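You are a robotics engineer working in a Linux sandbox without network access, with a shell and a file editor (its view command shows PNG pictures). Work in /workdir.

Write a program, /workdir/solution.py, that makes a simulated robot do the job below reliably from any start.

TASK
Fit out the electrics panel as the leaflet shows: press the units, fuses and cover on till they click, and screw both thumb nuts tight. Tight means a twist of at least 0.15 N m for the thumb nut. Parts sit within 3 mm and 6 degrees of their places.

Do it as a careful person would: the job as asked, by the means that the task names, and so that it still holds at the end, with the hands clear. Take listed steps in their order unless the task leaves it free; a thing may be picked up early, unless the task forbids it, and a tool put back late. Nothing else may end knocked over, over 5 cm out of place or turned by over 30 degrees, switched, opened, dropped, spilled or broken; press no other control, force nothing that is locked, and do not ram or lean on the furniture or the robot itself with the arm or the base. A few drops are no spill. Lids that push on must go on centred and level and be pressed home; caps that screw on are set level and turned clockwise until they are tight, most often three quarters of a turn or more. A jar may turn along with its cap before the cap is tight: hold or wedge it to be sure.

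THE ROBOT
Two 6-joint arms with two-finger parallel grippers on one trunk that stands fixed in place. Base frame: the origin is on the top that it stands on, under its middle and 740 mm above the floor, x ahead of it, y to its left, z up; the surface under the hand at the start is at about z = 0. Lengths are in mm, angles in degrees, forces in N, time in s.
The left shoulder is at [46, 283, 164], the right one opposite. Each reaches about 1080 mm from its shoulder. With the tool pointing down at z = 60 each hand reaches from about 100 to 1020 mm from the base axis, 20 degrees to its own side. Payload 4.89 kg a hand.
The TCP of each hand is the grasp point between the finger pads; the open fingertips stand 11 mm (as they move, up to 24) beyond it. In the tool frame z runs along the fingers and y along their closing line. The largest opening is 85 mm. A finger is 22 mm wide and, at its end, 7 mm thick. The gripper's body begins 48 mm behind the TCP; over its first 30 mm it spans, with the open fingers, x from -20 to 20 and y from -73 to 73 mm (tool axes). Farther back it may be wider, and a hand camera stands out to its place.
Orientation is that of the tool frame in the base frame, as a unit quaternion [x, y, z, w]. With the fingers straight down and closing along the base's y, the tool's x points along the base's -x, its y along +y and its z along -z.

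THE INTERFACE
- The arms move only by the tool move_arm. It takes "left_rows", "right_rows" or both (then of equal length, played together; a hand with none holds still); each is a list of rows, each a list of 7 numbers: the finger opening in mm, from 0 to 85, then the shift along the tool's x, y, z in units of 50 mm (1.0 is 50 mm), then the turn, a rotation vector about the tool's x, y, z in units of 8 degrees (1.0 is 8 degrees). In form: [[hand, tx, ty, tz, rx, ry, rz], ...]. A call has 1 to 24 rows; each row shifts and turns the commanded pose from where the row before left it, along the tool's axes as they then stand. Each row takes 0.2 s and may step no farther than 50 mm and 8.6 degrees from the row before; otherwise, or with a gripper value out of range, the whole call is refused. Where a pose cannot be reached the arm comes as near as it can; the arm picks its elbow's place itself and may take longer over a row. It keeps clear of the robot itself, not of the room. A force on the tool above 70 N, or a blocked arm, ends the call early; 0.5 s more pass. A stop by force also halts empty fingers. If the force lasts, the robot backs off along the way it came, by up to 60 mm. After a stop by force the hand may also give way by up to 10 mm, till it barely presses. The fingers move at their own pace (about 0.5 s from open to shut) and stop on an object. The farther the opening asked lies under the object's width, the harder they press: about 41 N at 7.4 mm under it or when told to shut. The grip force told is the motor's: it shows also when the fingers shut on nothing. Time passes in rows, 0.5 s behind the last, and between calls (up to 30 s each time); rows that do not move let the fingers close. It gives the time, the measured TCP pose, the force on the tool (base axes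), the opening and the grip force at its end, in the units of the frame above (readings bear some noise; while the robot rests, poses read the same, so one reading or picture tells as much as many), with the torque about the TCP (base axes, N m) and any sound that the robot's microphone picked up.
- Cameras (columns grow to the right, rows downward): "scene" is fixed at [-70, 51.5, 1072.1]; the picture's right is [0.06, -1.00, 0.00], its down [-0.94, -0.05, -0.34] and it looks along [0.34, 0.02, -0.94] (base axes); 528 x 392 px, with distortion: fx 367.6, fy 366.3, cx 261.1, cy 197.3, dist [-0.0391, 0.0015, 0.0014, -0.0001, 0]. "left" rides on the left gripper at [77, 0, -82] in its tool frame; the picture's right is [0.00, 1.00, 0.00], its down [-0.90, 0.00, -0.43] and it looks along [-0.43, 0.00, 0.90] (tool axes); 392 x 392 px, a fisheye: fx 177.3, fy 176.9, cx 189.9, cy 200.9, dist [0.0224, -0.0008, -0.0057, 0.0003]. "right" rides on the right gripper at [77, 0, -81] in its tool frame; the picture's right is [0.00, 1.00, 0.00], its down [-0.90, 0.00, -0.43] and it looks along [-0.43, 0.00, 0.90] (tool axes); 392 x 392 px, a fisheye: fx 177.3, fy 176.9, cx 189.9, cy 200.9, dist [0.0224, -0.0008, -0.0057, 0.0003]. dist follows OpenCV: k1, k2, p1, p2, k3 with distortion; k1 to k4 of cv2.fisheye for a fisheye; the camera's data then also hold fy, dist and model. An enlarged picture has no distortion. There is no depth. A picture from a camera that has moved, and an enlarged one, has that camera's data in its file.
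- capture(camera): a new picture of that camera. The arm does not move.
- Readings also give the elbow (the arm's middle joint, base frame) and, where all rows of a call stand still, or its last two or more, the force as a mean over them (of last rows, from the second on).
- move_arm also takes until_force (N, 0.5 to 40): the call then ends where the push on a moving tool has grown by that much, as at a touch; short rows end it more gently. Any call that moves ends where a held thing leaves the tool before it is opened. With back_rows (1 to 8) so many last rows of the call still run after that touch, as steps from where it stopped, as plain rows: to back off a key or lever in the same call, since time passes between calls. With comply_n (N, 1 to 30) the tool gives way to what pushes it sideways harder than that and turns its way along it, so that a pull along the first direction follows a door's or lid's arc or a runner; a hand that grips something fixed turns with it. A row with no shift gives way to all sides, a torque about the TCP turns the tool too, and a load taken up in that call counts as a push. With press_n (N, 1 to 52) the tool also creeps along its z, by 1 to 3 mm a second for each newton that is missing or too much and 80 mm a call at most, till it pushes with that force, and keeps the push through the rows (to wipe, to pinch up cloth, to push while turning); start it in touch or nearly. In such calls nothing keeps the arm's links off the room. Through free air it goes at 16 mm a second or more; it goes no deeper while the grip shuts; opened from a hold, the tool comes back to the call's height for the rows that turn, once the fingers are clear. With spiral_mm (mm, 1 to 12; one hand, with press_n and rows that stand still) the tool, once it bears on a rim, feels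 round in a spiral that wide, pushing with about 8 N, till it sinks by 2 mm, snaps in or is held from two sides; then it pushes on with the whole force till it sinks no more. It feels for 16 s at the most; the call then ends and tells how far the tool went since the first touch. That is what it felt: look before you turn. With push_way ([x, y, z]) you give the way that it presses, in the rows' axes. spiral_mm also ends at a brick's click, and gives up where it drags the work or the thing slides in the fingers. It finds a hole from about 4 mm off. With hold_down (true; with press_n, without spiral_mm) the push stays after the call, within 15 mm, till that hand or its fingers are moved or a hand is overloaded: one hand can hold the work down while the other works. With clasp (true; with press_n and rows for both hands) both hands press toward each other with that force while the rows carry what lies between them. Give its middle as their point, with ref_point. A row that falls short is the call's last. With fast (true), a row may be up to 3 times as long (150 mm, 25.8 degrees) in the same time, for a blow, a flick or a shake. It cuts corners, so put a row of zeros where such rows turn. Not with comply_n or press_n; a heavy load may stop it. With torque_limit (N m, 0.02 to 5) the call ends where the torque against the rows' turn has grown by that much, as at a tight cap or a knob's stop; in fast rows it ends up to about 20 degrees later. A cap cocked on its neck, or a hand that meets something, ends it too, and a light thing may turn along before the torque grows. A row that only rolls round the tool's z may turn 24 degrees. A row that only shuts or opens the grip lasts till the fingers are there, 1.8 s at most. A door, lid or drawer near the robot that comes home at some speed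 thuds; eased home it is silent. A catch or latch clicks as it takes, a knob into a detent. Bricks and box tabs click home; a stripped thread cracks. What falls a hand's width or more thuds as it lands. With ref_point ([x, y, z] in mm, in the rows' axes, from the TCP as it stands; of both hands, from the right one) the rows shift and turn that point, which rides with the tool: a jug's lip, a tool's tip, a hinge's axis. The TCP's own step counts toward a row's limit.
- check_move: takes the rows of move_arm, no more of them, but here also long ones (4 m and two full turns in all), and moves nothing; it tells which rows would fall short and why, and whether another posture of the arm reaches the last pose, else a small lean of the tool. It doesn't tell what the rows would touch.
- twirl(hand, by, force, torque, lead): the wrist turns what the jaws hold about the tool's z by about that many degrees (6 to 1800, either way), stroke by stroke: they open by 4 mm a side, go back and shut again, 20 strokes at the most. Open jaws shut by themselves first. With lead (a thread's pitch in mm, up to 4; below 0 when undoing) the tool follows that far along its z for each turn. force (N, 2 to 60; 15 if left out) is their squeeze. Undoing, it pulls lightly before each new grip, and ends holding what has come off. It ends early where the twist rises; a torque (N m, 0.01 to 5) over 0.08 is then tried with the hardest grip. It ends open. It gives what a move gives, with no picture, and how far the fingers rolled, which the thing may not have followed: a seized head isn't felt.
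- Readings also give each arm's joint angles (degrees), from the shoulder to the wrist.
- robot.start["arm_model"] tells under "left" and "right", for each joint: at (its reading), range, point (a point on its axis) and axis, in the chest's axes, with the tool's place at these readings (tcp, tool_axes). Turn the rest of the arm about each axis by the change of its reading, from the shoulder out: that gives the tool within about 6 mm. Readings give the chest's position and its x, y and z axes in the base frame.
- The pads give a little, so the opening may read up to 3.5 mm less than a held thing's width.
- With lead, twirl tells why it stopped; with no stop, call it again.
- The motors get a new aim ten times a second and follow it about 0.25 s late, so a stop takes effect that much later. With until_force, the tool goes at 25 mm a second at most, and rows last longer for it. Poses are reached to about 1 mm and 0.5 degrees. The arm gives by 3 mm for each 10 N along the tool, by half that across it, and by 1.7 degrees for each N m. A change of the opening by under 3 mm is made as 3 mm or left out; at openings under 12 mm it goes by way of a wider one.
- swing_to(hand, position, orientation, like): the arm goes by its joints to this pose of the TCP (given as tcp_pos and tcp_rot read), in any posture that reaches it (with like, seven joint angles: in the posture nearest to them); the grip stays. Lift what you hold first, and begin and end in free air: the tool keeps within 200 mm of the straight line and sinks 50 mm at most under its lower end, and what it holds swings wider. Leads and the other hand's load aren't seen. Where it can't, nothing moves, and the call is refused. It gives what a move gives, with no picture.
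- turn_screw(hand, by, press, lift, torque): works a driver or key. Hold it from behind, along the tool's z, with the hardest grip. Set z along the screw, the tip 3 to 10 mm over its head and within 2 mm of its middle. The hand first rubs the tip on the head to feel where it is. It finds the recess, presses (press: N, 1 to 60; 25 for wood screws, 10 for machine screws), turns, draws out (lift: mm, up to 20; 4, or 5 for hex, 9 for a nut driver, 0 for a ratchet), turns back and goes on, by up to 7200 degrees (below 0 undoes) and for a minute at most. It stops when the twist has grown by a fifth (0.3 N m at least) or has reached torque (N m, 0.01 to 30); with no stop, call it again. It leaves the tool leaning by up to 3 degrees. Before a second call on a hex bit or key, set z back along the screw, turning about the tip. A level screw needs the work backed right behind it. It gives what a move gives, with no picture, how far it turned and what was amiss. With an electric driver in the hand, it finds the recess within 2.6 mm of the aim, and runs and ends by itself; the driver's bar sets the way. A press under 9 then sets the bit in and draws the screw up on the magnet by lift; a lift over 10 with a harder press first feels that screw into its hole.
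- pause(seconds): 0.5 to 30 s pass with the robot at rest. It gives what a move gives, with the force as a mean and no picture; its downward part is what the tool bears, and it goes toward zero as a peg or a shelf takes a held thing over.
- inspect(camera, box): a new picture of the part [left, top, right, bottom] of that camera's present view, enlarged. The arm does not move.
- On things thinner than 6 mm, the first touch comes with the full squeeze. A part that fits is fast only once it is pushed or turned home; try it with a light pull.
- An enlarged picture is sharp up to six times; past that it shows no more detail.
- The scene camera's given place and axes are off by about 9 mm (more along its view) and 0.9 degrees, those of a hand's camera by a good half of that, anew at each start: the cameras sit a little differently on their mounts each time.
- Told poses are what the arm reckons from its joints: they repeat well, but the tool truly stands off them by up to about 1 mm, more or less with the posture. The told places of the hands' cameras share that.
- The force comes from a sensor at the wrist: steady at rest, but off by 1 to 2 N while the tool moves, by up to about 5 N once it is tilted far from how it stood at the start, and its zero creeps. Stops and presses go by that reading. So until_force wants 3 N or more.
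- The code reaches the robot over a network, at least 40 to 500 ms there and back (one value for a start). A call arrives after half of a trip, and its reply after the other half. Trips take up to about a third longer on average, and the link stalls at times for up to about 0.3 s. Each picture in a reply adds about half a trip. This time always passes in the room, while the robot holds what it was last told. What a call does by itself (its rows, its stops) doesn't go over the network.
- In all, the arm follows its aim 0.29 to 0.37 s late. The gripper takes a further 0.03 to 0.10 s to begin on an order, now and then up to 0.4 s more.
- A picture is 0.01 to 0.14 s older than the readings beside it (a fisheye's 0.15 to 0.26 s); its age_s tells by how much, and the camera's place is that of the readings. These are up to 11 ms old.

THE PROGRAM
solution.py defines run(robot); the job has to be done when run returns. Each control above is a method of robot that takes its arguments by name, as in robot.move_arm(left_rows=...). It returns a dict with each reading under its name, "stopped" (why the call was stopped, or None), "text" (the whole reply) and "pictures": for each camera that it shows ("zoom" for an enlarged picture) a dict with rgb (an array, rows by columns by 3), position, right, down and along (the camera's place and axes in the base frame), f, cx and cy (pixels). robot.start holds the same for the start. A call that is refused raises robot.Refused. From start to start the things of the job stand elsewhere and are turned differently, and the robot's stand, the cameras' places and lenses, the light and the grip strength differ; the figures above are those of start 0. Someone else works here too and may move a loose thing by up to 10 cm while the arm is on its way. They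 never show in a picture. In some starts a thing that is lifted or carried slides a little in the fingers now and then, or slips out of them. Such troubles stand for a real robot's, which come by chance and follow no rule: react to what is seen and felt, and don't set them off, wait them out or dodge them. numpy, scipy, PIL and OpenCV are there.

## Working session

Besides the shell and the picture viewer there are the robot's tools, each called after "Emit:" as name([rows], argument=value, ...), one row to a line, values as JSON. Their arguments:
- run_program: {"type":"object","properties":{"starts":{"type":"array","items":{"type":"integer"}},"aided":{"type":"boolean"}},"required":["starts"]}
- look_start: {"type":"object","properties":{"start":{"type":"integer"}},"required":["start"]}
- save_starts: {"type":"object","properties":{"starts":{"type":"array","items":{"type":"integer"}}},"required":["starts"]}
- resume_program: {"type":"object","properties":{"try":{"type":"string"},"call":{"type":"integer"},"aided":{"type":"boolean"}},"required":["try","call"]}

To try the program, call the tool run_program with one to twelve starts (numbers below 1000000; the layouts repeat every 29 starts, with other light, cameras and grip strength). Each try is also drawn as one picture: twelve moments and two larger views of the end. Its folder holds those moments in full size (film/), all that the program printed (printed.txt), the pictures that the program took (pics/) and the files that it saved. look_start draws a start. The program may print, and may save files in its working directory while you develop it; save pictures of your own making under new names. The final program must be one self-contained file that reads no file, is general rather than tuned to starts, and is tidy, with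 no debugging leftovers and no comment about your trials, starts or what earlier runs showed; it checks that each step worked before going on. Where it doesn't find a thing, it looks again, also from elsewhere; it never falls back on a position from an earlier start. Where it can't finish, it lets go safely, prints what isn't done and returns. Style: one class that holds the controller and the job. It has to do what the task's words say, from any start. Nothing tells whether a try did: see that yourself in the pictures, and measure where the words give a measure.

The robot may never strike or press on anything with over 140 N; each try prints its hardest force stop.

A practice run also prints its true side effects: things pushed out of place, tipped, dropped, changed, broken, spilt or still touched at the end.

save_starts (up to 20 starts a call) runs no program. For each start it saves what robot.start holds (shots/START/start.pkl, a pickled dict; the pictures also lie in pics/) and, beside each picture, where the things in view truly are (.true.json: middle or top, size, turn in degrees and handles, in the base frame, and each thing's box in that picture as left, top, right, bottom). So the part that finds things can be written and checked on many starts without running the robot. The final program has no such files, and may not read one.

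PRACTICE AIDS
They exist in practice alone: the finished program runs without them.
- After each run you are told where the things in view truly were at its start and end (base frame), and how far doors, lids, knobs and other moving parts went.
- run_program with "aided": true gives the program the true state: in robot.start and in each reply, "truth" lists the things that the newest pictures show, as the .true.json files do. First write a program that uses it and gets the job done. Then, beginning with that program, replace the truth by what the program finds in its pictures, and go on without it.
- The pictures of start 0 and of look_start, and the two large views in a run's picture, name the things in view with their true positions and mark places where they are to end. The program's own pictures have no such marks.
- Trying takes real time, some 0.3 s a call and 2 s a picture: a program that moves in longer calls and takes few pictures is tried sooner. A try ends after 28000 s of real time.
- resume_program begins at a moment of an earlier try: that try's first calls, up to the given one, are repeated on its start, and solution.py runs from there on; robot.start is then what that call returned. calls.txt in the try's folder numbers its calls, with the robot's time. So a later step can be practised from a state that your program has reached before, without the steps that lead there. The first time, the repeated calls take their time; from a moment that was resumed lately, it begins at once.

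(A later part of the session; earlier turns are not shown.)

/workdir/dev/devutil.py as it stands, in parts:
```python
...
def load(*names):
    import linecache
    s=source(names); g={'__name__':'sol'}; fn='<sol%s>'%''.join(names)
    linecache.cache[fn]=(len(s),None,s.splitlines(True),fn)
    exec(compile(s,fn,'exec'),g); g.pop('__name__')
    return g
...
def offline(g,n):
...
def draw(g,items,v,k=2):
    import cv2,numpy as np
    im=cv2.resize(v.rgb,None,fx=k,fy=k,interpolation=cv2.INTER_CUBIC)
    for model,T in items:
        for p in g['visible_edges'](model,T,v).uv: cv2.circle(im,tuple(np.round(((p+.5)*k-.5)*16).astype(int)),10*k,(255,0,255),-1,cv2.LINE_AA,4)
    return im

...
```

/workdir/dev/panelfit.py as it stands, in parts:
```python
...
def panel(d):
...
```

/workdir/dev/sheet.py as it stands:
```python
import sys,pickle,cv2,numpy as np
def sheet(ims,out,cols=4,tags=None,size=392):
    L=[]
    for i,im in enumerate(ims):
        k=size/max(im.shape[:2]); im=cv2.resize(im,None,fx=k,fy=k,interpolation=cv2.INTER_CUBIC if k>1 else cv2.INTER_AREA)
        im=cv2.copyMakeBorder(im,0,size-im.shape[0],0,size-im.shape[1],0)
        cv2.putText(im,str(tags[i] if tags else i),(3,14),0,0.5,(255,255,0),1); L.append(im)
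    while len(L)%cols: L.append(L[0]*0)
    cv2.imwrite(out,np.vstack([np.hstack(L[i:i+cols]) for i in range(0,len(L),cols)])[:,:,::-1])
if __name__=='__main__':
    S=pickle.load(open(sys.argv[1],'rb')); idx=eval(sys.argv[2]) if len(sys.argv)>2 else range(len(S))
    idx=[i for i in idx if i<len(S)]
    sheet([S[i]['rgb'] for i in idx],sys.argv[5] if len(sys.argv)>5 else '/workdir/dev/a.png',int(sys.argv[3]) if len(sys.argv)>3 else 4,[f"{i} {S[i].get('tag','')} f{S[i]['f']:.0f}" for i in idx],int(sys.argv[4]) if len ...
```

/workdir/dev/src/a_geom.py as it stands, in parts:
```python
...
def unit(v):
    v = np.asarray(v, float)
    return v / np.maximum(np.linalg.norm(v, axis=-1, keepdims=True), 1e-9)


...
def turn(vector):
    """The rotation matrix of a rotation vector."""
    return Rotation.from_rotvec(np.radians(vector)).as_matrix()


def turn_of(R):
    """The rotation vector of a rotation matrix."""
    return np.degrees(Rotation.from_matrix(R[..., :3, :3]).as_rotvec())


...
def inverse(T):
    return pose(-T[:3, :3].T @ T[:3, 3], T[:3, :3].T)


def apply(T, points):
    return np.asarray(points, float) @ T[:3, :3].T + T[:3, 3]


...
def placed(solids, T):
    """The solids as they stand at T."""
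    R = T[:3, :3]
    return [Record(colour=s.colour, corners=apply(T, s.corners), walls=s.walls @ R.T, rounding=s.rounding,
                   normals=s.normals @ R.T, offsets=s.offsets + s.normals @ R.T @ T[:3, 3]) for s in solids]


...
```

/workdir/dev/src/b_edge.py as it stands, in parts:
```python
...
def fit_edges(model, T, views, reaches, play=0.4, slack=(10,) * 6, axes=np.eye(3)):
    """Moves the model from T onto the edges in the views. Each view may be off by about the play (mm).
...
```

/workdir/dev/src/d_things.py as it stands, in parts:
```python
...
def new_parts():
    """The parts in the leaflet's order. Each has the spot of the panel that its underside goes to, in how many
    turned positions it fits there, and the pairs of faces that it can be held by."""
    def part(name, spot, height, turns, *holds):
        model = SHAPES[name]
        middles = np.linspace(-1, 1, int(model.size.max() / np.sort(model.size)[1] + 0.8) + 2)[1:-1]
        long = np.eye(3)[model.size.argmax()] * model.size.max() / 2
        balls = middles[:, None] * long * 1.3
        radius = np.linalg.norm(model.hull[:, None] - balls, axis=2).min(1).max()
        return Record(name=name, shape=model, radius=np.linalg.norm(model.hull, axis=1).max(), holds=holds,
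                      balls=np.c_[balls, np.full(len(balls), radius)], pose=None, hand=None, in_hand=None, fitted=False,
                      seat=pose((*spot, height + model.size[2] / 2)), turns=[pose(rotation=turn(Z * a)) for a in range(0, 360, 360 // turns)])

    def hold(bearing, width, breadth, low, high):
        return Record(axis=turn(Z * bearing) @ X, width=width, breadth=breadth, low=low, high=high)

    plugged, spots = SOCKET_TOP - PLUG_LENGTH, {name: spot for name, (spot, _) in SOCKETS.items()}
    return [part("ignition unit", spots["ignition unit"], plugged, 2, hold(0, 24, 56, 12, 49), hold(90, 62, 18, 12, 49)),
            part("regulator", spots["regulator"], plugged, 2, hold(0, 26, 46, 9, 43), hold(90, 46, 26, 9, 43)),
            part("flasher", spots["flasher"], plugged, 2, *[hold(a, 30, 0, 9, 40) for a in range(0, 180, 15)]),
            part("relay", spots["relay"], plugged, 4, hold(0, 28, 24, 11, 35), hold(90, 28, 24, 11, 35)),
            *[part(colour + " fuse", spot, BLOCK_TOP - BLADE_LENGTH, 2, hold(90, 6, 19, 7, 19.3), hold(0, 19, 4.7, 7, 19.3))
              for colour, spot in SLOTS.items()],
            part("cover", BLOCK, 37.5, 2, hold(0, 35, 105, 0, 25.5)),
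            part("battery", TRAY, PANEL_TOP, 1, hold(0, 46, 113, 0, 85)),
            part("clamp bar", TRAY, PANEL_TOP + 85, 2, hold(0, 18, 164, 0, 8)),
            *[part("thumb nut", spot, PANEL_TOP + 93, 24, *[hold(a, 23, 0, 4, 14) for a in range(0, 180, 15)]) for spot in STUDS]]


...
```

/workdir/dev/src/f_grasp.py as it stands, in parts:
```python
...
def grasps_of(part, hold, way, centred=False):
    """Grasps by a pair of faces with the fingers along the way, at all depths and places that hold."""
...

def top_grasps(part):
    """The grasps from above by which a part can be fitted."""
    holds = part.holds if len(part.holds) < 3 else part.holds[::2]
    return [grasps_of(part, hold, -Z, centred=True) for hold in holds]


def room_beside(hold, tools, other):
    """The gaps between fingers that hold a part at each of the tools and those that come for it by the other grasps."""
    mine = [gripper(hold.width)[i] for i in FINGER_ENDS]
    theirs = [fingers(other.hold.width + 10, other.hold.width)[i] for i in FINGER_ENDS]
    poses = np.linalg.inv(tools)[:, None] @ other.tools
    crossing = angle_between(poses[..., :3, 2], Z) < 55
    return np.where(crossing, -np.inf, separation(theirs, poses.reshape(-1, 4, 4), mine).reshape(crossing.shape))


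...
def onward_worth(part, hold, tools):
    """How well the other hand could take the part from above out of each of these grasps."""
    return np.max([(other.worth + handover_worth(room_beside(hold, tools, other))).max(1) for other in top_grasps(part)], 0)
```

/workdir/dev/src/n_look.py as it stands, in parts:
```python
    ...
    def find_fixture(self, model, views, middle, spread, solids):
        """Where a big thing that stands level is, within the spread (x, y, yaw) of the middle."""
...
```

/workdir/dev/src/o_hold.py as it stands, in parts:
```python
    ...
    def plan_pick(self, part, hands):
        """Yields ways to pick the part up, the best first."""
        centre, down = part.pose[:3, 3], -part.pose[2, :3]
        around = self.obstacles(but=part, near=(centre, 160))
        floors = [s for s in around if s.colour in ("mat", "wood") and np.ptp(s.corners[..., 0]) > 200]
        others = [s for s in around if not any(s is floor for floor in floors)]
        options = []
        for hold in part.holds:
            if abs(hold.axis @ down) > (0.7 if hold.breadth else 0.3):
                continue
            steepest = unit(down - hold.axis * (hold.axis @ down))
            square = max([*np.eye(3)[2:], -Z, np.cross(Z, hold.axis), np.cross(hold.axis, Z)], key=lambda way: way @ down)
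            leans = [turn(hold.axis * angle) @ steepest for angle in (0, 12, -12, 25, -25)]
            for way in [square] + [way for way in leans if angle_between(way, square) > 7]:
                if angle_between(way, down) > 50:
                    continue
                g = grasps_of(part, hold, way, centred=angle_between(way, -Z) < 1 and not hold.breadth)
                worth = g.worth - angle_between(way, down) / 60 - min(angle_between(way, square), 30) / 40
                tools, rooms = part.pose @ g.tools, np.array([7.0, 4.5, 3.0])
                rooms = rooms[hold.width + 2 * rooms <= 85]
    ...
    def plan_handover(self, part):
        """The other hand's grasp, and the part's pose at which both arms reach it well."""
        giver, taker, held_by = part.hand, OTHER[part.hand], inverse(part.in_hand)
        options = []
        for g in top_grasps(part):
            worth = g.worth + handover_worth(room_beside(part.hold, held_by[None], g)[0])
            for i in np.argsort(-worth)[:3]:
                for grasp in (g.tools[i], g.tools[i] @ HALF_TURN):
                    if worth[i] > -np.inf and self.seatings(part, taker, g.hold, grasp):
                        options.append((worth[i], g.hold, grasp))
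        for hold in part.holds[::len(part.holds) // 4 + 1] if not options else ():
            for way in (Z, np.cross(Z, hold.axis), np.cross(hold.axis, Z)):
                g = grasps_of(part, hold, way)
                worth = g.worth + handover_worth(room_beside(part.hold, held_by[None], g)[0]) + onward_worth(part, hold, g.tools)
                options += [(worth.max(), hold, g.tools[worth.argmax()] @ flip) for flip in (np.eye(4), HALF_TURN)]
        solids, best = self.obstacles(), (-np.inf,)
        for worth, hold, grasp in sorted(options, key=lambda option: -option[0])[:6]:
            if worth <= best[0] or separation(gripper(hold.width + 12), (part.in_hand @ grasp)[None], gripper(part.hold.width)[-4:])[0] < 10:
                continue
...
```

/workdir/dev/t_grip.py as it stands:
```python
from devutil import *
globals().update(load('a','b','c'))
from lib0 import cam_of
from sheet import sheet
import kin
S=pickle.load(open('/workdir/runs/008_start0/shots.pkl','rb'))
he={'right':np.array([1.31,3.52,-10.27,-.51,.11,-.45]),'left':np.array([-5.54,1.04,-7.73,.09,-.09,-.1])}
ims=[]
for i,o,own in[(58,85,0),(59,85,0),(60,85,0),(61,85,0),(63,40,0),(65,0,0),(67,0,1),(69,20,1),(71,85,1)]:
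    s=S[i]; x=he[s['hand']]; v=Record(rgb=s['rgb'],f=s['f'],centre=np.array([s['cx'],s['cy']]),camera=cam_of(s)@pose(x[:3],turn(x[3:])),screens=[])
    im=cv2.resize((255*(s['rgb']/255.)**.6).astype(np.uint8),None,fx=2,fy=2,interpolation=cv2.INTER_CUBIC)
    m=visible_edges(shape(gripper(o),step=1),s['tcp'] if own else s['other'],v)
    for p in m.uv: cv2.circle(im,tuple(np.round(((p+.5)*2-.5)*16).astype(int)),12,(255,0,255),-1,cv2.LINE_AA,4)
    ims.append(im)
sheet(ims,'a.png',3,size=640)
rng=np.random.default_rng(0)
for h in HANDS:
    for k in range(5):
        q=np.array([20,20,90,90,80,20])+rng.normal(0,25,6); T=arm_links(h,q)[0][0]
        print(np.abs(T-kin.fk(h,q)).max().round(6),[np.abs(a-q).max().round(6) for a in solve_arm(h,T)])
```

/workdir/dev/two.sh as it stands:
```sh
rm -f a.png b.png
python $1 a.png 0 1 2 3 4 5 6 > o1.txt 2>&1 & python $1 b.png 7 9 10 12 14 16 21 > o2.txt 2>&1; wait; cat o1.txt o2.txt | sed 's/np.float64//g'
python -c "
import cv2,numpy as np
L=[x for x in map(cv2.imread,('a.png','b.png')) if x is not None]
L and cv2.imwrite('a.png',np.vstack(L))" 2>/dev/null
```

```bash
cd /workdir/dev; python - <<'E'
s=open('src/f_grasp.py').read()
a=s.index("def top_grasps"); b=s.index("def room_beside")
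s=s[:a]+'''def holds_of(part, axis, count):
    """The part's pairs of faces; of a round one, that many from this axis on."""
    if part.holds[0].breadth:
        return part.holds
    return [Record(**{**vars(part.holds[0]), "axis": turn(Z * 180 * i / count) @ axis}) for i in range(count)]


def top_grasps(part, axis):
    """The grasps from above by which a part can be fitted."""
    return [grasps_of(part, hold, -Z, centred=True) for hold in holds_of(part, axis, 2)]


'''+s[b:]
s=s.replace("for other in top_grasps(part)], 0)","for other in top_grasps(part, hold.axis)], 0)")
open('src/f_grasp.py','w').write(s)
s=open('src/d_things.py').read()
s=s.replace("*[hold(a, 30, 0, 9, 40) for a in range(0, 180, 15)]","hold(0, 30, 0, 9, 40)").replace("24, *[hold(a, 23, 0, 4, 14) for a in range(0, 180, 15)])","24, hold(0, 23, 0, 4, 14))")
open('src/d_things.py','w').write(s)
s=open('src/o_hold.py').read()
s=s.replace('''        for hold in part.holds:
            if abs(hold.axis @ down) > (0.7 if hold.breadth else 0.3):''','''        for hold in holds_of(part, unit(np.cross(Z, down) + 1e-6 * X), 6):
            if abs(hold.axis @ down) > (0.7 if hold.breadth else 0.45):''')
s=s.replace("for g in top_grasps(part):","for g in top_grasps(part, part.hold.axis):").replace("part.holds[::len(part.holds) // 4 + 1] if","holds_of(part, part.hold.axis, 2) if")
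s=s.replace("[*np.eye(3)[2:], -Z,","[Z, -Z,")
open('src/o_hold.py','w').write(s)
E
cat > t_grip2.py <<'E'
from devutil import *
from sheet import sheet
G=load(); globals().update(G)
D,j=offline(G,4); ims=[]
v=D['survey'][0]
print(open('t_grip.py').read()[:600])
E
python t_grip2.py | head -0; ls /workdir/runs/010_start0/pics | head -30 | tr '\n' ' '
```

```text
000_left.json 000_left.png 000_right.json 000_right.png 000_scene.json 000_scene.png 003_zoom.json 003_zoom.png 004_zoom.json 004_zoom.png 007_zoom.json 007_zoom.png 008_zoom.json 008_zoom.png 010_zoom.json 010_zoom.png 011_zoom.json 011_zoom.png 015_zoom.json 015_zoom.png 016_zoom.json 016_zoom.png 018_zoom.json 018_zoom.png 019_zoom.json 019_zoom.png 022_zoom.json 022_zoom.png 023_zoom.json 023_zoom.png Exception ignored on flushing sys.stdout:
BrokenPipeError: [Errno 32] Broken pipe
```

Emit:
run_program(starts=[0], aided=true)

```text
start 0: the program crashed; ended at 30 s after 25 calls; force stops 0; side effects: none; picture: runs/014_start0/film.png
truly, at the start (base frame, mm): bike battery middle [459.0, 393.0, 58.0], turned -16.0 degrees; battery clamp bar middle [348.0, 317.0, 26.0], turned -90.0 degrees; thumb nut middle [171.0, 259.0, 7.0], turned 170.0 degrees; thumb nut middle [139.0, 91.0, 7.0], turned 59.0 degrees; red blade fuse middle [145.0, 300.0, 3.0], turned 61.0 degrees; blue blade fuse middle [194.0, 308.0, 15.0], turned 20.0 degrees; yellow blade fuse middle [110.0, 14.0, 3.0], turned 157.0 degrees; green blade fuse middle [241.0, 440.0, 3.0], turned -130.0 degrees; fuse cover middle [233.0, -210.0, 25.0], turned -90.0 degrees; ignition unit middle [448.0, -215.0, 38.0], turned 41.0 degrees; finned regulator middle [399.0, -291.0, 25.0], turned 117.0 degrees; starter relay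 middle [463.0, -129.0, 26.0], turned -142.0 degrees; flasher can middle [463.0, -339.0, 22.0], turned -75.0 degrees; electrics leaflet middle [617.0, 52.0, 133.0], turned -88.0 degrees; electrics panel middle [363.0, 55.0, 76.0], turned -90.0 degrees; electrics board middle [343.0, 55.0, 11.0], turned -90.0 degrees
truly, at the end (base frame, mm): bike battery middle [459.0, 393.0, 58.0], turned -16.0 degrees; battery clamp bar middle [348.0, 317.0, 26.0], turned -90.0 degrees; thumb nut middle [171.0, 259.0, 7.0], turned 170.0 degrees; thumb nut middle [139.0, 91.0, 7.0], turned 59.0 degrees; red blade fuse middle [145.0, 300.0, 3.0], turned 61.0 degrees; blue blade fuse middle [194.0, 308.0, 15.0], turned 20.0 degrees; yellow blade fuse middle [110.0, 14.0, 3.0], turned 157.0 degrees; green blade fuse middle [241.0, 440.0, 3.0], turned -130.0 degrees; fuse cover middle [233.0, -210.0, 25.0], turned -90.0 degrees; ignition unit middle [448.0, -215.0, 38.0], turned 41.0 degrees; finned regulator middle [399.0, -291.0, 25.0], turned 117.0 degrees; starter relay middle [463.0, -129.0, 26.0], turned -142.0 degrees; flasher can middle [463.0, -339.0, 22.0], turned -75.0 degrees; electrics panel middle [363.0, 55.0, 76.0], turned -90.0 degrees; electrics board middle [343.0, 55.0, 11.0], turned -90.0 degrees; electrics leaflet middle [617.0, 52.0, 133.0], turned -88.0 degrees
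Traceback (most recent call last):
  File "solution.py", line 4, in run
    j=make(robot); j.cheat(); j.save('cal')
                   ~~~~~~~^^
  File "/workdir/dev/dev0.py", line 28, in cheat
    P=pose((*T['electrics panel']['centre'][:2],0)); L=T['electrics leaflet']; B=T['orange washing basket']
                                                                                 ~^^^^^^^^^^^^^^^^^^^^^^^^^
KeyError: 'orange washing basket'
```

```bash
cd /workdir/dev; cat > t_fix2.py <<'E'
from devutil import *
from sheet import sheet
G=load(); globals().update(G); np.set_printoptions(suppress=True,precision=1,linewidth=200); ims=[]
for n in map(int,sys.argv[2:]):
    D,j=offline(G,n); T={t['name']:t for t in D['truth']}; V=D['survey']
    P,q=j.find_fixture(PLATE,V,np.array([340,-20,0.]),(110,220,20),STAND); o=f"{n} plate {P[:2,3]-T['electrics panel']['centre'][:2]} {turn_of(P)[2]:.1f} q{q:.2f}"
    P=j.panel['right']; S=placed(PANEL.solids+BOARD,P)
    L,q=j.find_fixture(LEAFLET,V,apply(P,(170,10,0)),(50,90,8),S); t=T['electrics leaflet']; L2,b=fit_edges(LEAFLET,L,V,(10,7,5,3,2),1,(10,10,.01,.01,.01,3))
    o+=f" | leaf {L[:2,3]-t['centre'][:2]} {turn_of(L)[2]-90-t['yaw']:.1f} q{q:.2f} {L2[:2,3]-t['centre'][:2]} {turn_of(L2)[2]-90-t['yaw']:.1f} b{b:.2f}"
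    B,q=j.find_fixture(BASKET,V,apply(P,(0,540,0)),(120,70,8),S); t=T.get('orange washing basket'); B2,b=fit_edges(BASKET,B,V,(10,7,5,3,2),1,(10,10,.01,.01,.01,3))
    if t: o+=f" | bask {np.array(t['centre'][:2])-P[:2,3]} {B[:2,3]-t['centre'][:2]} {turn_of(B)[2]-90-t['yaw']:.1f} q{q:.2f} {B2[:2,3]-t['centre'][:2]} {turn_of(B2)[2]-90-t['yaw']:.1f} b{b:.2f}"
    print(o)
    if n in(1,4,12,16): ims+=[draw(G,[(LEAFLET,L2)],V[7]),draw(G,[(BASKET,B2)],V[0])]
sheet(ims,sys.argv[1],4,size=390)
E
bash two.sh t_fix2.py
```

```text
0 plate [2.2 0.8] 0.1 q0.64 | leaf [-95.4  -7.9] 0.6 q0.53 [-96.1  -4.9] -0.6 b0.47 | bask [ 42.8 527.6] [ 3.2 -2.9] 0.6 q0.31 [ 2.1 -6.3] 0.1 b0.38
1 plate [3.4 0.5] 0.1 q0.61 | leaf [-98.3   1.6] 0.3 q0.50 [-97.1   0.2] 0.3 b0.48 | bask [ -3.9 525.1] [ 0.2 -4.5] -0.5 q0.24 [-0.3 -7. ] 0.1 b0.44
2 plate [ 1.9 -1.6] 0.3 q0.64 | leaf [-96.8  -5.4] 0.9 q0.51 [-96.4  -5.6] 0.5 b0.49 | bask [-45.6 529.1] [-3.4 -3.5] 0.4 q0.21 [-4.8 -7.6] 0.5 b0.56
3 plate [4.7 3.6] -0.2 q0.64 | leaf [-66.3  -8. ] 10.8 q0.48 [-67.3  -6.3] 10.1 b0.16 | bask [-13.6 524.4] [-0.3 -0.4] -0.3 q0.04 [ 1.2 -0.4] -0.2 b0.43
4 plate [1.5 0.9] -0.5 q0.67 | leaf [-97.8  -1.9] 0.2 q0.53 [-98.3   0.2] 0.1 b0.50 | bask [-10.9 525.7] [-0.5 -2.6] 0.1 q0.18 [-0.8 -5.9] 0.2 b0.47
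5 plate [ 1.6 -0.4] 0.1 q0.63 | leaf [-69.7  -8.7] 9.7 q0.35 [-70.7  -7.3] 9.8 b0.13 | bask [ -0.8 502.2] [-2.2 -1.4] 0.8 q-0.03 [-0.9 -4.1] 0.5 b0.35
6 plate [-0.4 -0.6] 0.1 q0.64 | leaf [-96. -13.] 1.6 q0.40 [-98.9  -8.2] 0.2 b0.41 | bask [-47.5 535.2] [ 0.9 -3.6] -0.2 q0.17 [ 1.2 -7.4] 0.0 b0.45
7 plate [4.2 0.7] -0.7 q0.63 | leaf [-95.8 -11.6] 0.2 q0.31 [-96.7  -8. ] 0.3 b0.49 | bask [-55.6 526.1] [-2.2 -2.2] -0.2 q0.06 [-0.3 -5. ] -0.3 b0.42
9 plate [3.2 0.8] -0.8 q0.63 | leaf [-74.7  -8.9] 8.8 q0.50 [-75.6  -6.9] 9.2 b0.12 | bask [ 39.5 532.2] [-1.2 -5. ] 0.0 q0.22 [-0.2 -7.1] -0.0 b0.39
10 plate [0.3 0.6] 0.7 q0.61 | leaf [-75.6 -10. ] 7.6 q0.38 [-77.4  -8.3] 7.4 b0.14 | bask [ -7.  515.8] [ 2.2 -2.2] -0.5 q0.27 [ 1.9 -5.7] -0.5 b0.43
12 plate [0.4 0.9] 0.2 q0.64 | leaf [-94.4  -6.3] 2.4 q0.51 [-94.   -4.8] 2.0 b0.21 | bask [ 37.9 503.6] [ 0.  -2.8] -0.9 q0.33 [ 0.7 -5.5] 0.1 b0.40
14 plate [0.5 2. ] -1.4 q0.55 | leaf [-65.5  -4.7] 10.9 q0.30 [-64.7  -4.7] 11.4 b0.17 | bask [-35.5 529.6] [ 1.  -2.3] 0.4 q-0.18 [ 0.8 -4.4] -0.1 b0.44
16 plate [2.4 0.8] -0.9 q0.69 | leaf [-69.7 -19.4] 9.4 q0.57 [-69.8 -17.1] 9.4 b0.13 | bask [ -9.4 517.1] [-0.1 -1.4] -1.6 q0.13 [ 1.5 -5.3] -0.1 b0.48
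21 plate [ 2.9 -1.7] -1.6 q0.66 | leaf [-99.   -2.7] -0.1 q0.59 [-99.   -6.6] -0.2 b0.50 | bask [-84.3 542.7] [-5.7 -3.6] 0.3 q0.32 [-4.1 -8.3] 0.2 b0.45
```

View /workdir/dev/a.png

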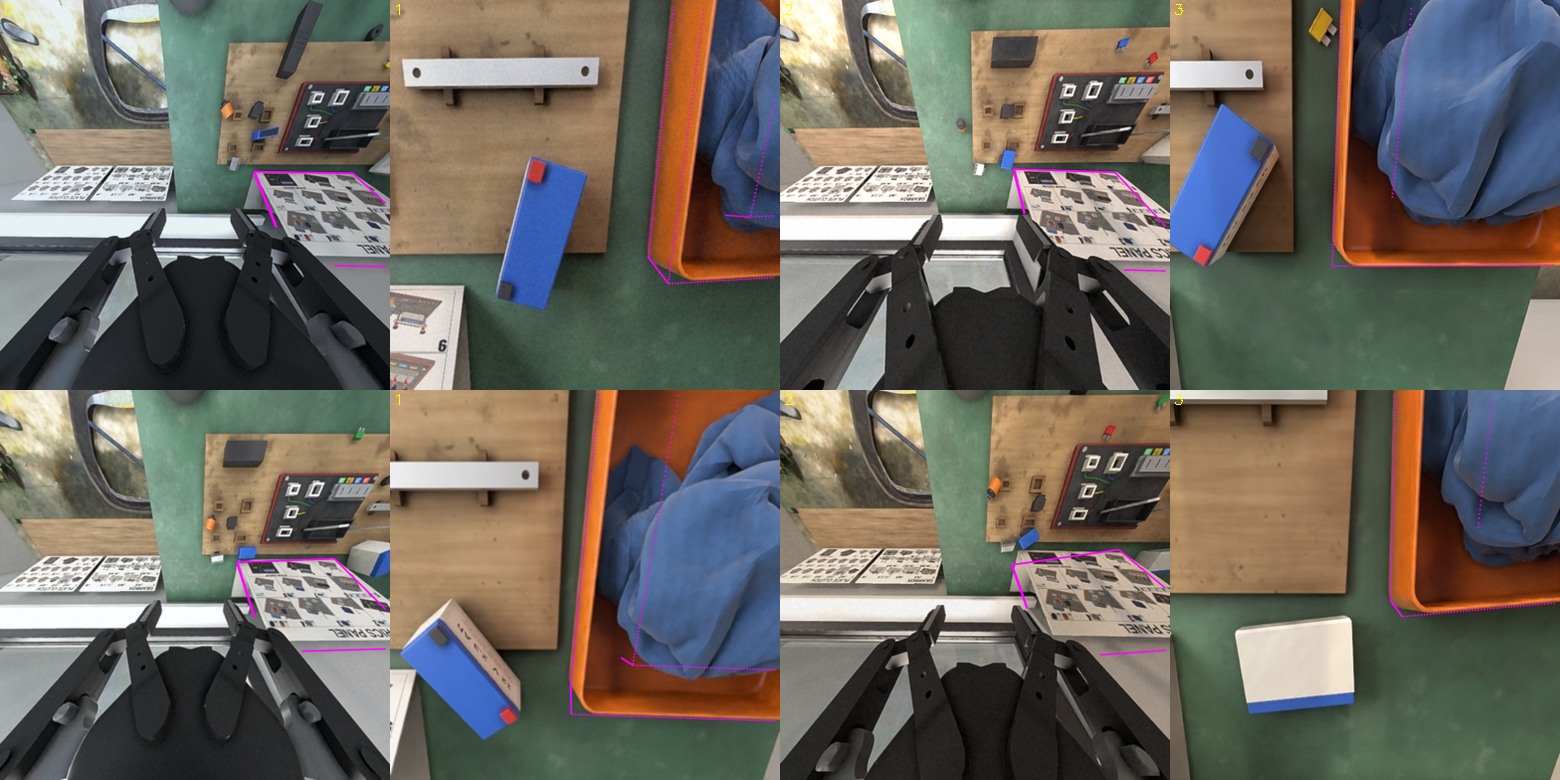

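```bash
cd /workdir/dev; python - <<'E'
from devutil import *
G=load(); globals().update(G); np.set_printoptions(suppress=True,precision=0,linewidth=200)
D,j=offline(G,4)
from sheet import sheet
spots=[s for _,_,S in FIRST_SURVEY for s in S]
for v,s in zip(D['survey'],spots):
    r=apply(inverse(v.camera),np.array([*s,0.])); print(v.hand,s,round(v.f),v.centre,np.degrees(np.arctan2(r[:2],r[2])))
sheet([v.rgb for v in D['survey']],'a.png',5,size=300)
E
```

```text
left (490, 380) 348 [128. 368.] [  7. -20.]
left (470, 150) 288 [408. 382.] [-25. -22.]
left (250, 370) 91 [196. 196.] [  8. -51.]
left (490, 270) 312 [ -9. 366.] [ 24. -20.]
left (470, -50) 305 [383. 387.] [-21. -22.]
right (490, -470) 343 [290. 368.] [-10. -21.]
right (490, -230) 312 [ -9. 366.] [ 26. -21.]
right (270, -380) 91 [196. 196.] [  5. -51.]
right (490, -340) 313 [400. 365.] [-24. -20.]
right (470, 0) 296 [-10. 386.] [ 26. -23.]
right (250, -150) 91 [196. 196.] [  6. -53.]
right (200, -260) 277 [391. 403.] [-24. -26.]
right (200, 60) 276 [ -0. 402.] [ 26. -27.]
right (200, 10) 184 [394. 394.] [-24. -28.]
right (210, 340) 275 [ -9. 402.] [ 27. -26.]
```

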